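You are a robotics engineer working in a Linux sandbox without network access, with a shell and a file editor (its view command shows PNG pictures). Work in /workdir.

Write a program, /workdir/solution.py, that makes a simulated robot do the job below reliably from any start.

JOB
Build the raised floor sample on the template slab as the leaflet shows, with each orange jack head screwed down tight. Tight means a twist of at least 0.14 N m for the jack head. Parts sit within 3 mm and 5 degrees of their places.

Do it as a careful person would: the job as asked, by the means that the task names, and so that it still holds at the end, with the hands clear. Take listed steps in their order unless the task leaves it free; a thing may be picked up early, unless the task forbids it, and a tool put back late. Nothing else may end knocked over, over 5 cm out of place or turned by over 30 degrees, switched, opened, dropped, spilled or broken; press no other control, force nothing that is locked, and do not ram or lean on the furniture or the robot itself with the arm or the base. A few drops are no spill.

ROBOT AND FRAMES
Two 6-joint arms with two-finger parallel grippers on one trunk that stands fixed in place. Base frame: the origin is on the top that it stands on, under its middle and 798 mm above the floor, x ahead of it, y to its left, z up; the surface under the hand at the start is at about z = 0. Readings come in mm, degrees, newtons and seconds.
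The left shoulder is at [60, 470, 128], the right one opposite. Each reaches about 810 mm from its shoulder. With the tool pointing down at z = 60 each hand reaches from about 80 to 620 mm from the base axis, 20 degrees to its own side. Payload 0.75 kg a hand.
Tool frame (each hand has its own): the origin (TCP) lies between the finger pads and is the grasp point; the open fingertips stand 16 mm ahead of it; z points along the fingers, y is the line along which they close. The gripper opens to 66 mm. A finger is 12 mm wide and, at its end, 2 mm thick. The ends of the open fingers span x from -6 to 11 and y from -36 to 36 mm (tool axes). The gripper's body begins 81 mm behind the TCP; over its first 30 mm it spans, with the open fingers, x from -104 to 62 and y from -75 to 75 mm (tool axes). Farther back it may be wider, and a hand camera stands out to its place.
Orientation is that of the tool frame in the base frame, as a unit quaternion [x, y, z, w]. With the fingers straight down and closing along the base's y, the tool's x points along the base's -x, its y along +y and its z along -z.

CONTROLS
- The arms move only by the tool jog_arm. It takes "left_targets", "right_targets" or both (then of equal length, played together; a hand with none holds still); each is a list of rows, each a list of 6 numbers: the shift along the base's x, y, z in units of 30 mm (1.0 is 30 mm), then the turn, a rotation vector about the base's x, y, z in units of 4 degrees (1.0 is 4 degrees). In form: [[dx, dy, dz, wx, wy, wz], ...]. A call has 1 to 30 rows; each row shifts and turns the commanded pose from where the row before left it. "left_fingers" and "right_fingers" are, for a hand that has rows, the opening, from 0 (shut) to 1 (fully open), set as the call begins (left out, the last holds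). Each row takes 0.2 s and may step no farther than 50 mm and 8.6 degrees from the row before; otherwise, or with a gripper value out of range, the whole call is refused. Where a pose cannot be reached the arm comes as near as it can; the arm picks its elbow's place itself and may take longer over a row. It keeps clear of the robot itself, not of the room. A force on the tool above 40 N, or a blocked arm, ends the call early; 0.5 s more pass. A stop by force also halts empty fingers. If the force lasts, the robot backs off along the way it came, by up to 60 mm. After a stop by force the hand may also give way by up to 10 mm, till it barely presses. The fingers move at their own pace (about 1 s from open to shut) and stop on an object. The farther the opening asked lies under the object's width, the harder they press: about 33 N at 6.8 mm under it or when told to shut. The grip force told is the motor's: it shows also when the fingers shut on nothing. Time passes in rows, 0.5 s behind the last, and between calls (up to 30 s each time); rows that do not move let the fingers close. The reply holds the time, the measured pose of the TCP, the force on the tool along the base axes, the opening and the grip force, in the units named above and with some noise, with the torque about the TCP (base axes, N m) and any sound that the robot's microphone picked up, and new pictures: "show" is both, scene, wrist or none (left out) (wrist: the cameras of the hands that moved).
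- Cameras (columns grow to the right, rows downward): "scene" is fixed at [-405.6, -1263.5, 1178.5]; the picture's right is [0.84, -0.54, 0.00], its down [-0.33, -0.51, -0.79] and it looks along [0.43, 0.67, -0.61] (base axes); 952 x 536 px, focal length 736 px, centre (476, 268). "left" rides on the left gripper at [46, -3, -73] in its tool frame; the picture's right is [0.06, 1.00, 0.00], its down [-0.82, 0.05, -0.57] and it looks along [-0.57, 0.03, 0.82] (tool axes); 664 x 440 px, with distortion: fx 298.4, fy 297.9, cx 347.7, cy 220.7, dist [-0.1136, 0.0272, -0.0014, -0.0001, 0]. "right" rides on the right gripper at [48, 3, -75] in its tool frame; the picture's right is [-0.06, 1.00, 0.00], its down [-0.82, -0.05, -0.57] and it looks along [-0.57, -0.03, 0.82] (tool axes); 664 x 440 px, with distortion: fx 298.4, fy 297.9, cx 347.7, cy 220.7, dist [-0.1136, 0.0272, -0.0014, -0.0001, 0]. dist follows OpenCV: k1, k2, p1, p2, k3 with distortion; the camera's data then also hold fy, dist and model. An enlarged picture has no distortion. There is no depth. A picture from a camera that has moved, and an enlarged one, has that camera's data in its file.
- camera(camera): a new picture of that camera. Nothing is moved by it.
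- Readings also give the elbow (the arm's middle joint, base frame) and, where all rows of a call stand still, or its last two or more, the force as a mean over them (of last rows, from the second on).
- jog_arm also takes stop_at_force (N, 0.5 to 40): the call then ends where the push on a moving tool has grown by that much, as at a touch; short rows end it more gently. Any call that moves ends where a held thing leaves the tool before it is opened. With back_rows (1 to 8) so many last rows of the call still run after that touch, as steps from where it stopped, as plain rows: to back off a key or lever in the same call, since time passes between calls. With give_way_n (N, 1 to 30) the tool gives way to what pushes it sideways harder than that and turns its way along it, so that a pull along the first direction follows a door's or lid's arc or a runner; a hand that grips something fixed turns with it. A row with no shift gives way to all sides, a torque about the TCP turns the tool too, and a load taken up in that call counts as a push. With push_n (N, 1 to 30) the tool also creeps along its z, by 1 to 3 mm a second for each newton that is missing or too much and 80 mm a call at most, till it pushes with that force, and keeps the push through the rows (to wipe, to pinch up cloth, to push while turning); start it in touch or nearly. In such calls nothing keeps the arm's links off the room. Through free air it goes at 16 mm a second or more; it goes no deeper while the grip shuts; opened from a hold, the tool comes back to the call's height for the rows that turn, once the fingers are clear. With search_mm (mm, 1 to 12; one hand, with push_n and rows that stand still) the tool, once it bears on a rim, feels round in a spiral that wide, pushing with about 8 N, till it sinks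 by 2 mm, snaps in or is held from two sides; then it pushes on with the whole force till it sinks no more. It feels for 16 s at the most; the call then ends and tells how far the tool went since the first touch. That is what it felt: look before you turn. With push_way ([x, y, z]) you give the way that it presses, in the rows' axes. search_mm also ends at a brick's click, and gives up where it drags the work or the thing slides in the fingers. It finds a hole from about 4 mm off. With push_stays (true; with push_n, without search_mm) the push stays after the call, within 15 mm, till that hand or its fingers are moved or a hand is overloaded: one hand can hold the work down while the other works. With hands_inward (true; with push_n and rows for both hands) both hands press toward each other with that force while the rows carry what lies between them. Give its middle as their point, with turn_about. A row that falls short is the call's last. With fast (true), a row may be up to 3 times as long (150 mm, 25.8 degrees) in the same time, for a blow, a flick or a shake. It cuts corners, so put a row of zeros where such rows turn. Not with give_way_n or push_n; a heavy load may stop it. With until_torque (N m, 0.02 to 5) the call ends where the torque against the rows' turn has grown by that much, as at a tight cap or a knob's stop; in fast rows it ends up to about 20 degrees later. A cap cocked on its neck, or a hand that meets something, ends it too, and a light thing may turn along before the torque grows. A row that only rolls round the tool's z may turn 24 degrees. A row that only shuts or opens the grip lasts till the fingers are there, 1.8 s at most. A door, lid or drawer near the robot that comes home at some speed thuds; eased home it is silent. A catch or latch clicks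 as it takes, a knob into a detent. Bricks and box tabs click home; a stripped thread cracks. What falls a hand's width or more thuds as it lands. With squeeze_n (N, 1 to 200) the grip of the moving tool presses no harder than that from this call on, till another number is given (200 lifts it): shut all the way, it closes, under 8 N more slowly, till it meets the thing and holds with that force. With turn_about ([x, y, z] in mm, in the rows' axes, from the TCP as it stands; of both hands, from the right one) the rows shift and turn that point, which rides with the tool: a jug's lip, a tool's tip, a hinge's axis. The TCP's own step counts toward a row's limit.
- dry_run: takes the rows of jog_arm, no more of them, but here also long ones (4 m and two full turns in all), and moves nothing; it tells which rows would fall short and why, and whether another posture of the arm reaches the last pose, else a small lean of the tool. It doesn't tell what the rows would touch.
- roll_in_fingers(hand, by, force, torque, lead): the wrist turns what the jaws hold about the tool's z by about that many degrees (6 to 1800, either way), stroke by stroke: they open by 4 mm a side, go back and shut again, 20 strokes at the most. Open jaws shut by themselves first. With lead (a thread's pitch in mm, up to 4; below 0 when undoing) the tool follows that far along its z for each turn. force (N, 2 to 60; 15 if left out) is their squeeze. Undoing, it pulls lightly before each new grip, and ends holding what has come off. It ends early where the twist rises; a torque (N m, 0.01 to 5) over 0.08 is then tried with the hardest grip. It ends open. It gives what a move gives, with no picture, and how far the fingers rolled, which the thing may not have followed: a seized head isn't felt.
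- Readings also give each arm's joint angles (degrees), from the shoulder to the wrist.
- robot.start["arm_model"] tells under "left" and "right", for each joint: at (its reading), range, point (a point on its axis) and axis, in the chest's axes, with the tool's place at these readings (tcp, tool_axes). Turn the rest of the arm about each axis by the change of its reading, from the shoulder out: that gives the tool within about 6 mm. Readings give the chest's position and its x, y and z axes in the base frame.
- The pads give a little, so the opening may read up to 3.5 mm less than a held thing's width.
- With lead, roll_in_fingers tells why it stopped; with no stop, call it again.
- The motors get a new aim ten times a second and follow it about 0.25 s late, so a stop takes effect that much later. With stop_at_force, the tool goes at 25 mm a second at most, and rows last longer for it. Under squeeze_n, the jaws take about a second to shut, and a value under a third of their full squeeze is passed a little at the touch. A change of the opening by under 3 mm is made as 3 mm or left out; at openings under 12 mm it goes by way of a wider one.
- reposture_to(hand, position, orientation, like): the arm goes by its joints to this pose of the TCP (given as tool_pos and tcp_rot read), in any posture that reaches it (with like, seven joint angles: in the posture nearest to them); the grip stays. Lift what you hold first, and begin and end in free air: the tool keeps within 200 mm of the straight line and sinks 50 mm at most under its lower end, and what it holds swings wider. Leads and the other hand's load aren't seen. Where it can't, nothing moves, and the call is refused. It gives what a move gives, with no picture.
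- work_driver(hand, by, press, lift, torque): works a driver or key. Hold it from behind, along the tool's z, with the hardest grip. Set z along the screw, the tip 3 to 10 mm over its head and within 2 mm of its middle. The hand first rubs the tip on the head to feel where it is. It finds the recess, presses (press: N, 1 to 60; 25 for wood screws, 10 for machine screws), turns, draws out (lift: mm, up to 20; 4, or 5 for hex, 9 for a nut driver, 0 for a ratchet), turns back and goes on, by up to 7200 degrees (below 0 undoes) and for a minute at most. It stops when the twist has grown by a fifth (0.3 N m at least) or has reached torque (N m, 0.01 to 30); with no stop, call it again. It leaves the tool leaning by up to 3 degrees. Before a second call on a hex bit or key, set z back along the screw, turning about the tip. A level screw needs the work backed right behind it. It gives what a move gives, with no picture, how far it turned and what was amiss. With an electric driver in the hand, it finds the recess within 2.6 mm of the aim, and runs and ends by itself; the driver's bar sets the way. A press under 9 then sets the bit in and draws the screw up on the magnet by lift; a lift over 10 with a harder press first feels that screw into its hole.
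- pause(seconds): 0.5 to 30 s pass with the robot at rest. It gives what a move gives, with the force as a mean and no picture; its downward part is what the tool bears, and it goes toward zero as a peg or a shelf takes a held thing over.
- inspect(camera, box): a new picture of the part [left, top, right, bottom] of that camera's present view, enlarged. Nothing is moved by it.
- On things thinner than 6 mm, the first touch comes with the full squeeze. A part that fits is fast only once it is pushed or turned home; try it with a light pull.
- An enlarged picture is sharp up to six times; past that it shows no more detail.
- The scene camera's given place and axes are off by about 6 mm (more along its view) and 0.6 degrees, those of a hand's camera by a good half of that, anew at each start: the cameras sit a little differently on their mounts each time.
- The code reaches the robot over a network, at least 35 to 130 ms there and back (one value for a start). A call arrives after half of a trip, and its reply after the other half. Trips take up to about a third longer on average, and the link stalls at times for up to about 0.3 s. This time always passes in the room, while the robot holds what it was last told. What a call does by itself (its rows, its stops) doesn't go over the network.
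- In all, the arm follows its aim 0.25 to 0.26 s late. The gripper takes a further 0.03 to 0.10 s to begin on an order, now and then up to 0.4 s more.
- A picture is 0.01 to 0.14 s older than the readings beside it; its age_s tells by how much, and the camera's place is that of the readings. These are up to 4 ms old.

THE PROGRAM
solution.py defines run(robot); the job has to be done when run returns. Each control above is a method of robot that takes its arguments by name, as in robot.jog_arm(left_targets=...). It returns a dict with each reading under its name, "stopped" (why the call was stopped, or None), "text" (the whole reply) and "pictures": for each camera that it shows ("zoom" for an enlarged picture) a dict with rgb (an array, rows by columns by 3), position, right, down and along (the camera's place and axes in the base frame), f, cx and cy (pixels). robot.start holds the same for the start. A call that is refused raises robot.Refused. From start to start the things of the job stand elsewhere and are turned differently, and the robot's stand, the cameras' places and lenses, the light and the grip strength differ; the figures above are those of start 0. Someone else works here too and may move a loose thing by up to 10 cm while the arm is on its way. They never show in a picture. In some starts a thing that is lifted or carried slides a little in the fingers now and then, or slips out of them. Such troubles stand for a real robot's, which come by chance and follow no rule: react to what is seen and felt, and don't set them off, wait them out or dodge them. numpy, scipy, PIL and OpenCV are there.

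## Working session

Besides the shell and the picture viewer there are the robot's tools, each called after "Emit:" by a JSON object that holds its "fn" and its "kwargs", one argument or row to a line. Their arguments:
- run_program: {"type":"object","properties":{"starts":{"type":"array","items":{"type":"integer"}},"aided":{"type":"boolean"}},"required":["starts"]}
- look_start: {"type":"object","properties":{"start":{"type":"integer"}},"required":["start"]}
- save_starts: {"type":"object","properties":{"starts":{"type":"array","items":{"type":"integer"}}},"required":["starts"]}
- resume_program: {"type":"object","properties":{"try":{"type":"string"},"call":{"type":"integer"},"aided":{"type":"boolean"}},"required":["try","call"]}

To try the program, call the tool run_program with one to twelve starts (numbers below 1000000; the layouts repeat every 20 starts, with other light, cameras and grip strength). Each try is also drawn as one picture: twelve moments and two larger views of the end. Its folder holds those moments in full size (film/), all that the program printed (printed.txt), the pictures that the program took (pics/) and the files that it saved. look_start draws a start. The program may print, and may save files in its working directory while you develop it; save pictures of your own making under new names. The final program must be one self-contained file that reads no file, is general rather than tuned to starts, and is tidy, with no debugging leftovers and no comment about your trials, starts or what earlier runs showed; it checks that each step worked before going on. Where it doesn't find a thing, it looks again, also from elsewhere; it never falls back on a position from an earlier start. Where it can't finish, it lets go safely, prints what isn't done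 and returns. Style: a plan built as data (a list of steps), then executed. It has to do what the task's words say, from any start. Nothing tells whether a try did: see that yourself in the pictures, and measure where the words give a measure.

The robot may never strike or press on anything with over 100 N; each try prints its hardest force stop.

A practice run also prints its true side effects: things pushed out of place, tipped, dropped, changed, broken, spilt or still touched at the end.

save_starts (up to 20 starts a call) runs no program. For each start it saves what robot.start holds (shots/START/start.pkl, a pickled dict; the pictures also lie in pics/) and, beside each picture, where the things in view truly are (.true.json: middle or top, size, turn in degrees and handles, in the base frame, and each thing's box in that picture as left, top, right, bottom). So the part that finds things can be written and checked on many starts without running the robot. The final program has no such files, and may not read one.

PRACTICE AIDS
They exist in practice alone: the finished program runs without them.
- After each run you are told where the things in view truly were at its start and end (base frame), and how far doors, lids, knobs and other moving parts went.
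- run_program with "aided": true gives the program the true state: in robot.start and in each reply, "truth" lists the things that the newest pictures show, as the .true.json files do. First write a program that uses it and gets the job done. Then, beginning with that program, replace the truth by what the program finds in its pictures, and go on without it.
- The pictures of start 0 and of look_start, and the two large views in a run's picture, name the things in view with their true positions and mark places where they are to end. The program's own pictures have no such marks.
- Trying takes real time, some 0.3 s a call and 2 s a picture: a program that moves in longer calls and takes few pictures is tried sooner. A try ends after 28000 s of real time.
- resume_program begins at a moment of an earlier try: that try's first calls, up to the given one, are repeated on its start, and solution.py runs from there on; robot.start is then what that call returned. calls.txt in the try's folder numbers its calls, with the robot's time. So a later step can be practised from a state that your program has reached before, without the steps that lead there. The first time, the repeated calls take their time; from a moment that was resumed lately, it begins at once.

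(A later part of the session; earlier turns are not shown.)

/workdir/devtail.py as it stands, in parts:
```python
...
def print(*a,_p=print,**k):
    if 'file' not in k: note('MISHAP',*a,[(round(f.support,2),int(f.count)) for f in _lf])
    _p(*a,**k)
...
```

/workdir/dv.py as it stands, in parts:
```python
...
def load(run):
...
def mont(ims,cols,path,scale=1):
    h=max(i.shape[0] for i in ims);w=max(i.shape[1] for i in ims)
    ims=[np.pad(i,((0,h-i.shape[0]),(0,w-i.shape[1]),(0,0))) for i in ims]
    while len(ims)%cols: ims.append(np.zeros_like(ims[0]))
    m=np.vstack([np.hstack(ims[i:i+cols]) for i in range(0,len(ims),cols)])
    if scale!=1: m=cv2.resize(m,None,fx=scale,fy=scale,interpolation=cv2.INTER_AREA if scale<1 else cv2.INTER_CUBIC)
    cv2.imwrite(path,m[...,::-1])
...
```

```bash
cd /workdir && cat > nt.sh <<'E'
#!/bin/sh
# nt.sh run [width] : filtered notes
grep -v '! inspect' runs/$1/notes.txt | sed 's/jack //g; s/ w[0-9]*\]/]/; s/  */ /g' | cut -c1-${2:-200}
E
chmod +x nt.sh; ./nt.sh 013_start22 230 | awk '/STEP 5 /,/STEP 9 /'
```

```text
[167 t226] STEP 5 set head at (60, -95)
[167 t226] way 0.25 right [ 488.2 -464.1 9.5 0.2 -0. ] lean 0.17 0.0 yaw 0 119 grip [ 0. 0. 27.] leeway 45.8 38.77
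[169 t230] search head 0.80(0.79) [ 490. -464. 36.] t0 | 0.80(0.78) [ 490. -464. 36.] t0
[173 t234] down [ 0.3 0.7 -0.5 -0.1 -0.2 -0.2] F 0.8
[175 t237] took 51.5 27.2
[177 t241] refit head 0.66 [-0.4 1.3 -4.2 -0.3 -0.9 -0. ]
[177 t241] held [ 1.3 -0.4 -4.3 -0.6 0.7 -0. ] w 51.4
[177 t241] locate [(0.73, 155)] slab [351.5 -34.5 35. 0. -0.9] corr [ 0.1 0. -0.4 -0. 0.1 -0. ]
[190 t252] lower -0.06 -5.9,-1.2,25.7,-0.0:-2 -3.1,-0.1,20.2,0.0:1 -1.7,0.2,17.4,0.1:1 -0.3,-0.8,15.1,0.2:2 -0.1,-0.7,12.7,-0.2:1 0.6,-0.0,11.4,-0.2:1 0.6,-0.4,9.2,-0.1:1 0.7,-0.3,7.8,-0.1:1 0.6,-0.1,6.5,-0.1:0 0.9,-0.0,4.2,-0.1:1
[194 t256] locate [(0.75, 142)] slab [351.7 -34.6 35. 0. -0.9] corr [-0. 0.1 -0.2 -0.1 -0. 0. ]
[194 t256] refit head 0.78 [ 0.3 -1.7 -0.4 -0.7 0.4 0. ]
[194 t256] refit head 0.78 [-0.4 -1.6 -0.7 -0.9 0.5 0. ]
[194 t256] measured head [ 59.6 -96.4 26.6 0.8 119.6]
[194 t256] STEP 6 screw head at (60, -95)
[196 t258] locate [(0.77, 225)] slab [351.3 -34.6 35. 0. -0.9] corr [ 0.1 -0.1 -0.7 0.1 0.1 0. ]
[196 t258] refit head 0.78 [-0.4 -0.3 0.2 -0.5 0.1 -0. ]
[196 t258] measured head [ 59.5 -96.6 26.8 1.4 119.6]
[201 t263] down [-0.4 -0.4 2.6 0.3 -0.4 0. ] F -0.1
[202 t324] ! roll_in_fingers None {'fingers rolled': 740.0, 'strokes': 5}
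[205 t332] locate [(0.77, 222)] slab [351.5 -34.6 35. 0. -0.9] corr [ 0. -0. -0.6 0. 0. 0. ]
[205 t332] refit head 0.79 [-0.3 -1.7 3.9 -0.9 0.6 -0. ]
[205 t332] refit head 0.79 [-0.3 -1.9 -1.9 -1.1 0.6 -0. ]
[205 t332] refit head 0.8 [-0.3 -2.1 -8.1 -1.3 0.6 -0. ]
[205 t332] measured head [ 59.3 -96.7 18.8 1.4 119.6]
[205 t332] MISHAP screw head at (60, -95): the head isn't down tight [(0.79, 74), (0.8, 75)]
[209 t336] locate [(0.77, 221)] slab [351.6 -34.6 35. 0. -0.9] corr [ 0. -0. -0.4 0. 0. 0. ]
[209 t336] refit head 0.79 [ 0.1 0. -0.1 -0.1 0.2 -0. ]
[209 t336] measured head [ 59.2 -96.7 18.8 1.6 119.6]
[214 t340] down [-0.3 0.3 1.7 0.4 -0.3 0.2] F 1.1
[215 t367] ! roll_in_fingers the twist at the wrist rose to the torque asked for {'fingers rolled': 329.0, 'strokes': 4}
[218 t373] locate [(0.76, 231)] slab [351.3 -34.6 35. 0. -0.9] corr [-0. -0. -0.6 0. -0. -0. ]
[218 t373] refit head 0.79 [-0. -1.1 0.2 -0.8 0.6 -0. ]
[218 t373] refit head 0.79 [-0. -1.2 -5.7 -0.8 0.6 -0. ]
[218 t373] refit head 0.79 [ -0.1 -1.2 -11.8 -0.8 0.7 -0. ]
[218 t373] measured head [ 59.6 -96. 15.1 1.1 119.6]
[218 t373] STEP 7 set head at (-60, -95)
[218 t373] way 0.05 right [ 316.7 -375.6 11.8 1.2 0. ] lean 1.22 0.0 yaw 30 59 grip [ 0. 0. 27.] leeway 37.03 52.94
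[220 t376] search head 0.83(0.79) [ 318. -376. 37.] t0 | 0.83(0.79) [ 318. -376. 37.] t0
[224 t380] down [-0.2 0.8 1. -0.2 -0. -0. ] F 1.7
[226 t383] took 51.5 26.7
[228 t386] refit head 0.68 [ 0.1 0.2 -1.5 -0.8 0.7 -0. ]
[228 t386] held [ 0.3 0. -1.5 0.2 1. -0. ] w 51.5
[228 t386] locate [(0.78, 145)] slab [351.5 -34.1 35. 0. -0.8] corr [ 0. -0. 0.1 0. 0. 0. ]
[241 t397] lower 0.5 0.8,-1.3,20.2,-0.1:1 0.3,-0.2,17.9,-0.1:1 1.2,-0.2,15.8,-0.0:1 0.3,-0.2,14.1,-0.0:1 0.2,0.6,13.8,-0.2:0 -0.2,0.1,11.6,-0.0:1 -0.1,0.2,11.4,0.1:2 0.3,0.6,9.2,0.1:1 0.0,-0.1,6.5,0.1:1 0.2,-0.2,5.3,0.1:1 0.2,-0.2
[245 t400] locate [(0.78, 160)] slab [351.1 -34.1 35. 0. -0.8] corr [ 0. -0. -0.2 0. 0. 0. ]
[245 t400] refit head 0.78 [-0.5 -1.7 0.6 -1.2 0.2 -0. ]
[245 t400] refit head 0.78 [-0.7 -2. 0.3 -1.3 0.3 -0. ]
[245 t400] measured head [-60.4 -97. 27.6 1.4 60. ]
[245 t400] STEP 8 screw head at (-60, -95)
[247 t402] locate [(0.78, 155)] slab [351.3 -34.2 35. 0. -0.8] corr [ 0.1 0. -0.3 -0. 0.1 -0. ]
[247 t402] refit head 0.79 [ 0.1 -0.7 0. -1.3 0.3 0. ]
[247 t402] measured head [-60.6 -97.6 27.6 2.8 60. ]
[251 t406] down [ 0.5 -0.1 -0.6 -0.1 -0. -0.2] F 1.8
[252 t469] ! roll_in_fingers None {'fingers rolled': 870.0, 'strokes': 6}
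[255 t475] locate [(0.77, 149)] slab [351.3 -34.4 35. 0. -0.7] corr [ 0.1 -0. -0.2 0. 0.1 0. ]
[255 t475] refit head 0.78 [ 0.6 -0.3 3.1 -0.6 -0.2 0. ]
[255 t475] refit head 0.78 [ 0.4 -0.4 -2.8 -0.6 -0.1 0. ]
[255 t475] refit head 0.78 [ 0. -0.6 -8.6 -1.1 0.7 0. ]
[255 t475] measured head [-59.8 -95.2 17.6 0.6 60. ]
[255 t475] MISHAP screw head at (-60, -95): the head isn't down tight [(0.78, 66), (0.78, 66)]
[259 t479] locate [(0.78, 150)] slab [351.4 -34.2 35. 0. -0.8] corr [ 0. 0. -0.3 -0. 0. -0. ]
[259 t479] refit head 0.78 [ 0.3 0.4 0.5 0.9 -1.1 0. ]
[259 t479] measured head [-59.4 -95. 18.1 1.4 60. ]
[263 t483] down [-1.3 -0. -0.3 0. -0.1 0.3] F 1.7
[264 t515] ! roll_in_fingers the twist at the wrist rose to the torque asked for {'fingers rolled': 202.0, 'strokes': 4}
[267 t517] locate [(0.78, 152)] slab [351.6 -34.1 35. 0. -0.8] corr [ 0.1 0. -0.3 -0. 0.1 -0. ]
[267 t517] refit head 0.78 [ 0.1 -0.8 0.8 -1. 0.6 0. ]
[267 t517] refit head 0.78 [ 0.1 -1. -5.3 -1.4 0.6 0. ]
[267 t517] refit head 0.78 [ 0. -1. -11.3 -1.2 0.6 0. ]
[267 t517] measured head [-60.5 -96.3 15.4 1.6 60. ]
[267 t517] STEP 9 set head at (60, 95)
```

View /workdir/runs/013_start22/film.png

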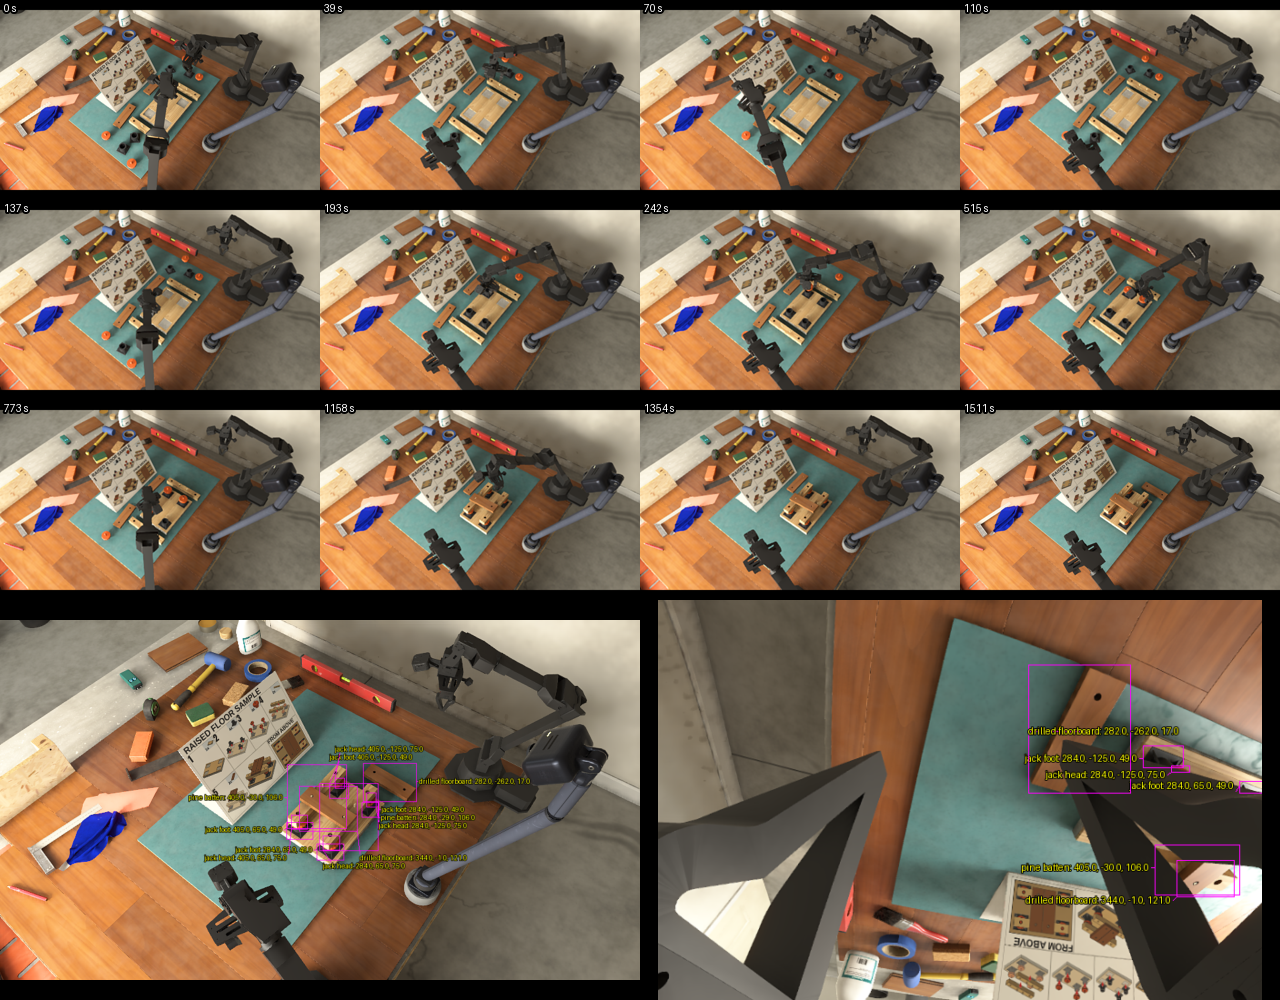

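```bash
cd /workdir && ./nt.sh 013_start22 170 | awk '/STEP 9 /,/STEP 13 /' | grep -v 'refit\|locate'; ./nt.sh 013_start22 330 | awk '/STEP 13 /,0' | head -120
```

```text
[267 t517] STEP 9 set head at (60, 95)
[267 t517] way 0.24 left [293.4 368.3 8. 0. 0. ] lean 0.04 0.0 yaw -30 -121 grip [ 0. 0. 27.] leeway 34.36 25.1
[270 t522] search head 0.77(0.79) [294. 368. 35.] t0 | 0.77(0.79) [294. 368. 35.] t0
[274 t527] down [ 0.2 0.3 0.3 0. -0.1 -0.1] F 1.5
[276 t530] took 51.1 26.8
[278 t534] held [-0.5 -0.4 0.6 -0.4 1.3 0.1] w 51.1
[290 t544] lower 0.57 -5.0,6.0,28.2,-0.3:-2 -3.3,4.6,20.0,-0.2:0 -1.5,2.7,16.1,-0.2:1 0.3,2.0,11.7,0.3:1 0.6,1.5,11.6,0.1:1 0.5,-0.5,10.8,-0.1:1 0.0,0.1,7.7,0.0:1 0.3,-0.
[294 t548] measured head [ 59.6 96.7 27.3 1.3 -119.9]
[294 t548] STEP 10 screw head at (60, 95)
[296 t550] measured head [ 59.3 97.1 27.6 1.9 -119.9]
[301 t555] down [-0.2 -0.6 1.3 -0.2 -0.1 -0. ] F 1.9
[302 t616] ! roll_in_fingers None {'fingers rolled': 214.0, 'strokes': 5}
[305 t621] measured head [ 59.5 95.9 24.6 0.4 -119.9]
[305 t621] MISHAP screw head at (60, 95): the head isn't down tight [(0.77, 73), (0.77, 73)]
[309 t625] measured head [ 59.4 96.2 24.8 0.7 -119.9]
[313 t629] down [-0.8 1. -2.1 -0.2 0.1 0. ] F -0.3
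[314 t696] ! roll_in_fingers None {'fingers rolled': 334.0, 'strokes': 5}
[317 t702] measured head [ 60.2 96.5 21.5 1.7 -119.9]
[317 t702] MISHAP screw head at (60, 95): the head isn't down tight [(0.76, 70), (0.76, 73)]
[321 t706] measured head [ 60.2 96. 21.1 1.5 -119.9]
[326 t710] down [ 0. 0.2 -0.8 -0.3 -0.1 0. ] F 0.8
[327 t773] ! roll_in_fingers None {'fingers rolled': 382.0, 'strokes': 5}
[330 t778] measured head [ 59.7 95.6 16.5 1. -119.9]
[330 t778] MISHAP screw head at (60, 95): the head isn't down tight [(0.73, 67), (0.75, 67)]
[334 t782] measured head [ 59.8 96. 16.7 2. -119.9]
[339 t787] down [ 0.8 0.2 1.3 -0.4 -0.2 -0.3] F -0.2
[340 t828] ! roll_in_fingers the twist at the wrist rose to the torque asked for {'fingers rolled': 161.0, 'strokes': 4}
[343 t833] measured head [ 60. 96.3 15.2 1.3 -119.9]
[343 t833] STEP 11 set head at (-60, 95)
[343 t833] way 0.06 left [525.1 331.2 8.7 0.7 0. ] lean 0.73 0.0 yaw -30 -61 grip [ 0. 0. 27.] leeway 38.0 43.11
[345 t836] search head 0.81(0.79) [525. 332. 35.] t0 | 0.81(0.79) [525. 332. 35.] t0
[349 t840] down [-0.1 0.6 -0.1 0.1 0.2 0. ] F 2.1
[351 t843] took 51.4 26.7
[353 t847] held [-0.5 -0.4 0. -0.6 1.7 0. ] w 51.4
[368 t859] lower -0.04 -0.4,-0.3,17.4,0.0:0 -0.4,0.2,15.8,0.0:1 0.1,-0.7,15.7,0.0:1 -0.1,-0.4,13.5,0.1:1 1.1,1.0,12.8,0.1:1 0.8,0.1,12.5,0.1:1 -0.1,-0.8,12.0,0.1:1 -0.6,-
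[372 t863] measured head [-60.9 95.6 27.3 0.5 -59.8]
[372 t863] STEP 12 screw head at (-60, 95)
[374 t864] measured head [-60.7 95.5 27.4 0.6 -59.8]
[378 t868] down [ 0.5 0.1 1. 0.1 0.2 -0.1] F 2.0
[379 t938] ! roll_in_fingers None {'fingers rolled': 870.0, 'strokes': 6}
[382 t944] measured head [-60.7 95.7 17.7 0.7 -59.8]
[382 t944] MISHAP screw head at (-60, 95): the head isn't down tight [(0.77, 72), (0.76, 73)]
[386 t948] measured head [-60.3 95.6 17. 1.3 -59.8]
[391 t953] down [ 0.1 0. 3.6 -0.6 -0.2 0.2] F 0.2
[392 t984] ! roll_in_fingers the twist at the wrist rose to the torque asked for {'fingers rolled': 201.0, 'strokes': 4}
[395 t987] measured head [-60.2 95.3 15.3 0.4 -59.8]
[395 t987] STEP 13 set batten at (60, 0)
[395 t987] STEP 13 set batten at (60, 0)
[395 t987] way 2.3 right [ 353.7 -228.7 9.1 0.5 -0.7] lean 4.68 5.0 yaw -1 89 grip [-13.4 0. 21.2] leeway 36.91 21.62
[398 t992] search batten 0.71(0.86) [ 354. -229. 31.] t0 | 0.58(0.58) [ 404. -230. 31.] t0
[402 t998] down [ 0.6 -0.6 -0.4 0.1 0. -0. ] F 2.0
[405 t1000] refit batten 0.84 [ 0.7 0.1 -1. -0. -0.5 0.3]
[405 t1000] held [ 0.7 0.1 -1. -0. -0.5 0.3] w 35.4
[405 t1000] took 35.4 27.3
[407 t1004] refit batten 0.51 [ 0.1 0. -0. 0.1 0.1 -0. ]
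[407 t1004] held [ 0. -0.1 -0. 0.1 -0.1 -0. ] w 35.4
[407 t1004] locate [(0.73, 140)] slab [351.6 -34.1 35. 0. -0.8] corr [-0.3 -0.4 0.6 0.2 -0.2 -0. ]
[422 t1018] lower 0.51 1.3,-1.5,22.9,0.2:0 0.5,-0.3,19.5,0.4:0 0.5,-0.3,18.7,-0.3:-2 -0.5,0.4,18.5,-0.2:1 -0.9,0.3,15.7,-0.3:-0 -0.8,0.3,15.5,-0.3:-0 -0.3,0.5,13.2,-0.2:-1 -0.5,0.5,9.9,-0.4:1 -0.7,0.2,7.5,-0.4:1 -0.5,0.4,7.2,-0.4:0 -0.7,0.4,4.5,-0.3:0 -0.7,0.1,2.2,-0.3:0 -0.5,0.6,0.9,-0.3:1 -0.2,0.8,0.5,-0.3:9
[427 t1023] locate [(0.74, 190)] slab [351.2 -34.5 35. 0. -0.8] corr [-0.1 -0.1 0.7 0.1 -0.1 -0. ]
[427 t1023] refit batten 0.73 [ 0.2 0.5 0.4 -0.2 0.2 -0.3]
[427 t1023] refit batten 0.73 [ 0.2 -0.5 1. 0. 0.1 -0. ]
[427 t1023] measured batten [60.6 1. 49.2 0.3 89.8]
[427 t1023] STEP 14 set batten at (-60, 0)
[427 t1023] way 5.02 left [358.7 161.6 9.1 1.1 -0.8] lean 10.3 10.0 yaw -1 -91 grip [-13.7 0. 21.3] leeway 38.14 34.47
[430 t1029] search batten 0.65(0.81) [360. 161. 31.] t0 | 0.51(0.69) [421. 153. 40.] t90
[434 t1034] down [-0.5 -0. 0.1 0. -0.3 0.1] F 1.3
[437 t1037] refit batten 0.81 [ 0.7 0.1 -0.5 0. -0.4 -0. ]
[437 t1037] held [ 0.7 0.1 -0.4 0. -0.4 -0. ] w 35.4
[437 t1037] took 35.4 27.5
[439 t1042] refit batten 0.52 [-0.1 0.3 0. 0.2 -0.1 -0. ]
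[439 t1042] held [-0.3 -0.1 0. 0.1 0.2 -0. ] w 35.4
[439 t1042] locate [(0.72, 141)] slab [351.7 -33.5 35. 0. -0.9] corr [-0.1 0.4 0.5 -0.2 -0.1 0. ]
[457 t1058] lower 0.19 0.4,-0.0,20.2,0.1:0 0.4,0.4,16.8,-0.4:0 0.1,0.6,14.1,-0.0:1 -0.1,0.8,11.6,-0.1:0 -0.1,0.8,10.2,0.0:1 -0.1,0.9,9.5,0.0:0 -0.2,0.9,7.9,-0.0:0 -0.2,0.9,6.7,-0.0:0 -0.0,0.6,6.1,-0.0:1 -0.3,0.7,3.9,-0.0:0 -0.0,0.2,3.4,-0.0:1 -0.3,0.9,1.7,0.0:1 -0.2,0.7,0.3,-0.1:6 0.0,0.2,0.2,-0.1:8
[462 t1063] locate [(0.78, 203)] slab [352. -33.5 35. 0. -0.8] corr [-0.1 0. 0.3 -0. -0.1 0. ]
[462 t1063] refit batten 0.67 [ 0.1 0.2 -0.6 -0.3 0.2 -0. ]
[462 t1063] refit batten 0.66 [ 0. 0.3 -0.1 -0.2 0.3 0. ]
[462 t1063] measured batten [-60.3 0.3 48.2 0.4 -90.1]
[462 t1063] STEP 15 set floorboard at (0, 28.5)
[462 t1063] way 3.0 left [536. 159.1 9.9 0.5 96.5] lean 12.82 12.67 yaw 97 179 grip [ 6.5 0. 21.8] leeway 26.48 20.88
[464 t1070] search floorboard 0.76(0.84) [537. 159. 16.] t0 | 0.76(0.84) [537. 159. 16.] t0
[468 t1074] down [ 0.7 0.2 0.7 -0.1 -0. -0.1] F 1.8
[471 t1078] refit floorboard 0.78 [ 0.3 -0.4 0.2 -0. 0.1 0.1]
[471 t1078] held [-0.4 -0.2 0.2 0.1 0. 0.1] w 54.2
[471 t1078] took 54.2 26.4
[474 t1087] refit floorboard 0.81 [-0.7 -0.2 -0.4 -0.3 0. -0.1]
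[474 t1087] held [ 0.7 0.3 -0.4 0.3 -0. -0.1] w 54.2
[474 t1087] locate [(0.8, 133)] slab [351.6 -33.1 35. 0. -0.9] corr [-0.7 0.3 0.3 -0.1 -0.3 0. ]
[486 t1098] lower 7.47 1.7,-4.5,26.4,0.2:1 1.5,-2.9,11.6,0.7:2 1.4,-2.8,11.7,0.5:3 1.4,-2.8,11.7,0.5:3 1.5,-2.9,11.8,0.5:2 1.5,-2.9,8.4,0.4:4 1.5,-2.7,8.0,0.4:5 1.6,-2.7,7.9,0.4:5 1.6,-2.7,7.9,0.5:6 1.5,-2.7,7.7,0.5:8 1.5,-2.7,7.7,0.5:6 1.5,-2.6,7.5,0.5:10
[491 t1104] locate [(0.79, 181)] slab [351.9 -33.5 35. 0. -0.9] corr [-0.4 0.6 -0.7 -0.4 -0.3 0. ]
[491 t1104] refit floorboard 0.78 [ 0.7 -3. 4.5 -0.6 4.5 1.5]
[491 t1104] refit floorboard 0.78 [-0.8 0.8 0.9 -0.8 3.9 0.8]
[491 t1104] measured floorboard [ 0.5 27.8 86.8 5.6 -178.6]
[491 t1104] press
[510 t1120] lower 15.32 0.2,0.5,15.7,0.2:7 0.2,0.5,15.7,0.1:7 0.2,0.5,15.6,-0.0:8 0.2,0.5,15.6,0.1:4 -0.2,1.1,15.9,0.1:2 -0.2,1.1,15.8,0.1:3 0.4,0.3,15.9,-0.0:6 1.0,-0.6,15.7,-0.0:9 1.0,-0.6,15.6,-0.1:9 1.0,-0.6,15.5,-0.1:9 1.0,-0.6,15.5,-0.0:13 1.1,-0.6,15.3,0.1:16 1.1,-0.7,15.3,0.1:17 1.1,-0.7,15.3,0.2:19
[513 t1123] locate [(0.79, 170)] slab [351.7 -33.7 35. 0. -1. ] corr [-0.6 0.7 -1.2 -0.4 -0.4 0. ]
[513 t1123] refit floorboard 0.77 [ 0.1 -2.3 3.8 -1.1 4.8 1.3]
[513 t1123] refit floorboard 0.8 [-0.4 0.3 -0.4 -0.6 0.2 -0.1]
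[513 t1123] measured floorboard [ 0.3 28.2 86.3 5.8 -178.7]
[513 t1123] press
[533 t1140] lower 15.86 -0.7,-0.5,16.3,0.0:6 -0.7,-0.5,16.2,-0.1:9 -0.6,-0.5,16.1,-0.2:10 -0.6,-0.4,16.2,-0.2:7 -0.6,-0.3,16.1,-0.2:12 -0.5,-0.3,16.2,-0.2:6 -0.5,-0.2,16.1,-0.2:9 -0.5,-0.2,16.0,-0.1:8 -0.4,-0.2,16.0,-0.1:13 0.1,-0.6,15.7,-0.1:16 0.3,-0.7,15.7,0.1:16 0.4,-0.7,15.7,0.1:15 0.5,-0.7,15.6,0.1:18 0.6,-0.4,15.9,0.1:21
[536 t1144] locate [(0.78, 131)] slab [352. -33.1 35. 0. -0.8] corr [-0.6 0.5 -1.1 -0.3 -0.4 0. ]
[536 t1144] refit floorboard 0.79 [-0.2 -1.2 4.4 -0.8 2.9 1.4]
[536 t1144] refit floorboard 0.79 [ 0. 0.3 -1.8 1.1 0.8 -0.4]
[536 t1144] measured floorboard [ -0.2 27.1 83. 3. -178.6]
[536 t1144] MISHAP set floorboard at (0, 28.5): the floorboard doesn't sit in its place [(0.79, 63), (0.79, 98)]
[538 t1147] way 4.09 right [ 352.2 -6. 118. 3. -179.4] lean 16.14 19.0 yaw 1 -1 grip [-0.1 0. 23.6] leeway 22.67 26.0
[541 t1155] search floorboard 0.47(0.69) [354. -7. 128.] t6
[541 t1155] refind
[543 t1158] search floorboard 0.54(0.79) [352. -7. 127.] t5
[545 t1162] search floorboard 0.54(0.76) [353. -7. 128.] t5
[545 t1162] MISHAP set floorboard at (0, 28.5): a floorboard isn't where it was [(0.12, 5), (0.13, 6)]
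[549 t1169] search floorboard 0.78(0.81) [ 534. -147. 16.] t0
[551 t1172] search floorboard 
[553 t1176] search floorboard 0.65(0.64) [ 535. -146. 16.] t0
[556 t1182] search floorboard 0.63(0.68) [ 535. -146. 15.] t1
[558 t1185] search floorboard 
[560 t1189] search floorboard 
[560 t1189] has floorboard [ 533.6 -147.5 8.5 0.6 89.1]
[562 t1193] search floorboard 0.61(0.67) [ 535. -147. 16.] t1
[564 t1196] search floorboard 
[566 t1200] search floorboard 
[568 t1203] search floorboard 0.66(0.57) [ 535. -147. 16.] t0
[570 t1207] search floorboard 
[572 t1210] search floorboard 
[574 t1214] search floorboard 
[577 t1219] search floorboard 0.80(0.81) [ 534. -148. 16.] t0
[579 t1221] search floorboard 
[581 t1225] search floorboard 0.65(0.65) [ 535. -148. 16.] t0
[583 t1228] search floorboard 
[585 t1232] search floorboard 0.70(0.71) [ 535. -149. 16.] t0
[587 t1235] search floorboard 
[589 t1239] search floorboard 0.67(0.74) [ 536. -147. 15.] t0
[589 t1239] has floorboard [ 533.8 -148.1 8.2 0.5 89. ]
[589 t1239] way 2.75 right [ 533.8 -148.1 8.2 0.5 89. ] lean 12.2 12.67 yaw -91 179 grip [ 6.5 0. 21.8] leeway 22.24 22.25
[591 t1243] search floorboard 0.79(0.85) [ 534. -147. 16.] t0 | 0.79(0.85) [ 534. -147. 16.] t0
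[595 t1247] down [ 0.1 -0. 0.5 0.1 0. 0.1] F -0.6
[598 t1250] refit floorboard 0.83 [-0.1 -0.4 -0.3 0.4 0.1 -0. ]
[598 t1250] held [-0.4 0.1 -0.3 0.1 -0.4 -0. ] w 54.2
[598 t1250] took 54.2 27.2
[601 t1259] refit floorboard 0.62 [-0.5 -0.1 -0.4 -0.1 0. -0.2]
[601 t1259] held [ 0.5 0.1 -0.5 0.1 -0. -0.2] w 54.2
[601 t1259] locate [(0.57, 86), (0.57, 86)] slab [350.7 -33.9 35. 0. -0.8] corr [-0.4 0.2 -0.9 -0.1 -0.1 0. ]
[612 t1269] lower 20.97 2.5,3.9,22.3,0.3:2 2.5,3.7,21.2,0.2:5 2.2,2.4,21.3,-0.1:9 1.5,0.8,21.2,-0.2:9 1.2,-0.0,21.0,-0.0:10 0.4,-2.0,20.9,-0.1:6 0.3,-2.1,20.9,-0.1:7 0.3,-2.1,20.9,-0.1:8 0.8,-1.5,20.8,-0.2:12 0.7,-1.1,21.2,-0.2:12 0.9,-0.6,21.0,-0.2:15
[615 t1273] refit floorboard 0.64 [-1.6 -0.2 0.2 -1.3 5.7 0.2]
[615 t1273] held [ 1.6 0.2 0.2 1.4 -5.6 0.3] w 54.2
[615 t1273] locate [(0.59, 64)] slab [350.9 -34.5 35. 0. -0.7] corr [-0.3 0.1 -1. -0.1 -0.1 0. ]
[625 t1282] lower 20.72 4.6,2.6,26.5,0.3:3 4.9,1.6,21.0,-0.1:8 4.7,1.3,20.7,-0.2:7 4.2,0.1,21.0,-0.3:9 3.4,-0.9,20.7,-0.3:9 2.7,-1.2,20.9,-0.3:9 2.5,-1.4,20.9,-0.3:9 2.0,-2.1,20.9,-0.4:10 1.9,-2.0,20.8,-0.2:10 1.9,-1.8,20.7,-0.2:16
[628 t1285] refit floorboard 0.65 [-0.5 0. 0.6 0.4 6. 0.4]
[628 t1285] held [ 0.5 -0. 0.6 -0.3 -6. 0.5] w 54.2
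[628 t1285] MISHAP set floorboard at (0, 28.5): the slab isn't seen where it was [(0.47, 23), (0.47, 23)]
[628 t1285] set_down
[628 t1285] setting_down 4.63 (array([ 529.8, -176.6, 9. , 0. , -90.8]), 24.432318053968174)
[635 t1300] lower -0.24 0.1,-0.9,7.6,0.2:-1 -0.1,1.2,5.0,0.4:0 -0.4,1.3,3.5,-0.0:1 -0.7,0.5,0.3,0.4:1 -0.3,0.5,-0.2,0.4:5
[640 t1307] search floorboard 0.82(0.83) [ 529. -176. 15.] t0
[642 t1310] search floorboard 
[644 t1314] search floorboard 0.64(0.65) [ 529. -176. 16.] t0
[647 t1320] search floorboard 
[649 t1322] search floorboard 
[651 t1326] search floorboard 
[651 t1326] has floorboard [ 529.2 -176.5 7.7 0.3 89.1]
[653 t1330] search floorboard 
[655 t1333] search floorboard 
[657 t1337] search floorboard 
[659 t1340] search floorboard 0.72(0.60) [ 529. -175. 17.] t0
[661 t1344] search floorboard 
[663 t1348] search floorboard 
[665 t1351] search floorboard 
```

```bash
cd /workdir && cat dv.py; ls runs/013_start22/pics | head -20; head -30 runs/013_start22/calls.txt | cut -c1-200
```

```text
import cv2,numpy as np,pickle,glob,json
def load(run):
    L=pickle.load(open(run+'/log.pkl','rb'))
    fs=sorted(f for f in glob.glob(run+'/pics/*.png') if not f.split('/')[-1].startswith('000'))
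    js=[json.load(open(f[:-4]+'.json')) for f in fs]
    out=[];last=None;used=set()
    for n,name,k,r,pics in L:
        if 'left_tool_pos' in r: last=r
        for c,p in pics.items():
            for i,(f,j) in enumerate(zip(fs,js)):
                if i not in used and f.endswith(c+'.png') and np.allclose(j['position'],p['position']) and abs(j['cx']-p['cx'])<.01 and abs(j.get('age_s',0)-p.get('age_s',0))<1e-6:
                    used.add(i);p=dict(p);p['rgb']=cv2.imread(f)[...,::-1].copy();p['n']=n;p['cam']=k.get('camera',c);p['read']=last;p['file']=f;out.append(p);break
    return L,out
def mont(ims,cols,path,scale=1):
    h=max(i.shape[0] for i in ims);w=max(i.shape[1] for i in ims)
    ims=[np.pad(i,((0,h-i.shape[0]),(0,w-i.shape[1]),(0,0))) for i in ims]
    while len(ims)%cols: ims.append(np.zeros_like(ims[0]))
    m=np.vstack([np.hstack(ims[i:i+cols]) for i in range(0,len(ims),cols)])
    if scale!=1: m=cv2.resize(m,None,fx=scale,fy=scale,interpolation=cv2.INTER_AREA if scale<1 else cv2.INTER_CUBIC)
    cv2.imwrite(path,m[...,::-1])
def draw(view,bodies,others,spacing=5,scale=1):
    import lib
    im=np.clip(view.image,0,255).astype(np.uint8).copy()
    if scale!=1: im=cv2.resize(im,None,fx=scale,fy=scale,interpolation=cv2.INTER_CUBIC)
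    e=lib.find_edges(view,bodies,others,4,spacing)
    if e is None: return im
    way,trust,_=lib.edge_terms(e,np.eye(4),np.zeros(3),1.3)
    for p,t,c in zip(e.start,trust,e.worth<.5):
        q=((p+.5)*scale-.5)*16
        cv2.circle(im,(int(q[0]),int(q[1])),20,((0,255,255) if c else (0,255,0)) if t>.4 else ((255,0,255) if c else (255,0,0)),-1,cv2.LINE_AA,4)
    return im
def tool(r,h):
    import lib
    return lib.pose(r[h+'_tool_pos'],lib.Rotation.from_quat(r[h+'_tcp_rot']).as_matrix())
def pic(f):
    p={k:np.array(v) if isinstance(v,list) else v for k,v in json.load(open(f[:-4]+'.json')).items()};p['rgb']=cv2.imread(f)[...,::-1].copy();return p
def tune(make,par,groups,steps=(.6,.3,.15,.07),width=1.2,fixed={}):
    """groups: list of dict(views,T,others,spread,pivot); coordinate descent on the shape's sizes"""
    import lib
    def score(par,keep=False):
        S=make(**par,**fixed);tot=0
        for g in groups:
            sc=max(v.f/lib.norm(v.eye-g['T'][:3,3]) for v in g['views'])
            f=lib.fit(g['views'],[(S,g['T'])],g['others'],g['spread'],g['T'][:3,3],4/sc,spacing=5)
            T=f.M@g['T']
            if keep: g['T']=T
            for v in g['views']:
                e=lib.find_edges(v,[(S,T)],g['others'],4,3)
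                if e: tot+=(e.merits*np.exp(-.5*(e.offsets/width)**2)).max(1).mean()
        return tot
    for st in steps:
        score(par,True);best=score(par)
        for rep in range(2):
          for k in par:
            for sg in(1,-1):
                moved=False
                while True:
                    q=dict(par);q[k]=round(par[k]+sg*st,3);s=score(q)
                    if s>best: best,par,moved=s,q,True
                    else: break
                if moved: break
        print(st,round(best,3),par,flush=True)
    score(par,True)
    return par
000_left.json
000_left.png
000_right.json
000_right.png
000_scene.json
000_scene.png
004_zoom.json
004_zoom.png
005_zoom.json
005_zoom.png
007_zoom.json
007_zoom.png
008_zoom.json
008_zoom.png
011_zoom.json
011_zoom.png
012_zoom.json
012_zoom.png
017_zoom.json
017_zoom.png
1 3.0 s jog_arm
2 6.2 s jog_arm
3 6.3 s inspect
4 6.3 s inspect
5 9.5 s jog_arm
6 9.6 s inspect
7 9.7 s inspect
8 13.3 s jog_arm
9 13.4 s inspect
10 13.5 s inspect
11 15.6 s jog_arm
12 17.3 s jog_arm
13 18.9 s jog_arm
14 19.0 s inspect
15 19.0 s inspect
16 22.5 s jog_arm
17 22.6 s inspect
18 22.7 s inspect
19 25.8 s jog_arm
20 25.9 s inspect
21 30.6 s jog_arm
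22 30.6 s inspect
23 34.2 s jog_arm
24 34.2 s inspect
25 36.0 s jog_arm
26 36.0 s inspect
27 39.3 s jog_arm
28 39.3 s inspect
29 43.0 s jog_arm
30 45.7 s jog_arm
```

```bash
cd /workdir && python3 - <<'E'
import pickle,numpy as np
np.set_printoptions(suppress=True,precision=1,linewidth=200)
L=pickle.load(open('runs/013_start22/log.pkl','rb'))
for i,name,k,d,p in L[471:487]:
    rows=np.array(k.get('left_targets',[[0]*6]))
    print(i,name,len(rows),rows.sum(0)*[30,30,30,4,4,4],d.get('left_tool_pos'),d.get('left_wrist_force'),d.get('left_joint angles'),d.get('stopped'),d.get('time_s'))
print(L[474][3]['text'])
E
```

```text
472 jog_arm 30 [-106.3 -110.2  135.3   29.2  -25.4 -200.1] [421.1, 59.8, 194.0] [-5.3, 5.7, -3.6] [50.8, 37.4, 0.0, 40.8, -5.8, 95.2, -55.1] None 1084.2
473 jog_arm 11 [-28.5 -52.1 -26.8  17.7  -4.4 -71.7] [391.2, 7.2, 165.9] [-3.4, 5.2, -2.1] [58.5, 47.6, 0.0, 28.0, -11.8, 99.7, -122.7] None 1087.0
474 inspect 1 [0 0 0 0 0 0] None None None None None
475 jog_arm 3 [-52.4 -10.8  10.6   0.3   0.2  -0.2] [340.9, -7.0, 164.8] [4.0, -9.5, 0.8] [63.8, 43.3, 0.0, 36.3, -12.1, 97.8, -117.3] None 1088.4
476 jog_arm 4 [ -0.   -0.1 -16.    0.   -0.   -0.1] [340.8, -5.5, 150.0] [4.5, -8.1, 1.5] [63.8, 42.0, 0.0, 41.5, -12.1, 94.2, -116.2] None 1089.8
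477 jog_arm 1 [-0. -0. -2.  0. -0. -0.] [340.7, -5.4, 150.1] [4.7, -9.0, 2.6] [63.8, 41.6, 0.0, 42.1, -12.1, 93.6, -116.1] None 1090.6
478 jog_arm 1 [-0. -0. -2.  0. -0. -0.] [340.7, -5.4, 150.1] [4.6, -8.7, 3.2] [63.8, 41.4, 0.0, 42.6, -12.1, 93.2, -116.1] None 1091.3
479 jog_arm 1 [-0. -0. -2.  0. -0. -0.] [340.8, -5.5, 150.2] [3.7, -4.8, 2.1] [63.8, 41.3, 0.0, 42.7, -12.1, 93.1, -116.0] None 1092.1
480 jog_arm 1 [-0. -0. -2.  0. -0. -0.] [340.8, -5.5, 146.8] [3.4, -8.9, 3.9] [63.8, 41.2, 0.0, 43.6, -12.1, 92.3, -116.0] None 1092.9
481 jog_arm 1 [-0. -0. -2.  0. -0. -0.] [340.8, -5.4, 146.4] [3.2, -8.2, 5.3] [63.8, 41.0, 0.0, 44.1, -12.1, 91.9, -115.9] None 1093.7
482 jog_arm 1 [-0. -0. -2.  0. -0. -0.] [340.9, -5.4, 146.3] [3.3, -6.8, 4.7] [63.8, 40.8, 0.0, 44.4, -12.1, 91.6, -115.9] None 1094.4
483 jog_arm 1 [-0. -0. -2.  0. -0. -0.] [340.9, -5.4, 146.3] [3.6, -5.8, 5.7] [63.8, 40.6, 0.0, 44.8, -12.1, 91.3, -115.8] None 1095.2
484 jog_arm 1 [-0. -0. -2.  0.  0. -0.] [340.8, -5.4, 146.1] [3.7, -7.1, 8.1] [63.8, 40.3, 0.0, 45.4, -12.1, 90.8, -115.7] None 1096.0
485 jog_arm 1 [-0. -0. -2.  0.  0. -0.] [340.8, -5.4, 146.1] [1.9, -4.6, 6.3] [63.8, 40.1, 0.0, 45.8, -12.1, 90.4, -115.6] None 1096.7
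486 jog_arm 1 [-0. -0. -2.  0.  0. -0.] [340.8, -5.3, 145.9] [2.8, -6.2, 9.8] [63.8, 39.6, 0.0, 46.6, -12.3, 89.7, -115.4] None 1097.5
487 jog_arm 1 [ 1.6 -2.5  2.4  0.9  1.4  0.6] [340.9, -6.3, 146.9] [-4.0, 7.7, 0.4] [63.8, 42.2, 0.0, 41.7, -12.0, 93.8, -115.8] None 1098.3
time_s: 1088.4
left_tool_pos: [340.9, -7.0, 164.8]
left_tcp_rot: [0.994, 0.008, 0.103, -0.027]
left_wrist_force: [4.0, -9.5, 0.8]
left_torque: [-0.02, -0.01, -0.01]
left_grip_width: 54.2
left_gripper_force: 27.0
left_joint angles: [63.8, 43.3, 0.0, 36.3, -12.1, 97.8, -117.3]
left_elbow: [169.9, 247.0, 306.1]
right_tool_pos: [228.8, -423.6, 300.0]
right_tcp_rot: [-0.164, 0.986, 0.02, 0.005]
right_wrist_force: [0.6, -0.6, 0.7]
right_torque: [-0.01, -0.03, -0.03]
right_grip_width: 66.0
right_gripper_force: 0.1
right_joint angles: [12.8, -33.2, 0.0, 106.2, 2.4, 106.4, -5.5]
right_elbow: [-52.0, -494.9, 412.0]
left joints allow a turn about the tool's z of: [50.0, -290.0]
chest position: [0.1, 0.1, 128.1]
chest axes: [[1.0, 0.0, 0.0], [0.0, 1.0, 0.0], [0.0, 0.0, 1.0]]
```

```bash
cd /workdir && mkdir -p v && python3 - <<'E'
import dv,cv2
ims=[]
for r,ns in (('013_start21',['005','007','008','011','013','016']),('013_start22',['005','012','018'])):
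    import glob
    for n in ns:
        f=glob.glob(f'runs/{r}/pics/{n}_*.png')
        if f: ims.append(cv2.imread(f[0])[...,::-1])
dv.mont(ims,3,'v/a.png',0.8)
E
```

```text
(no output)
```

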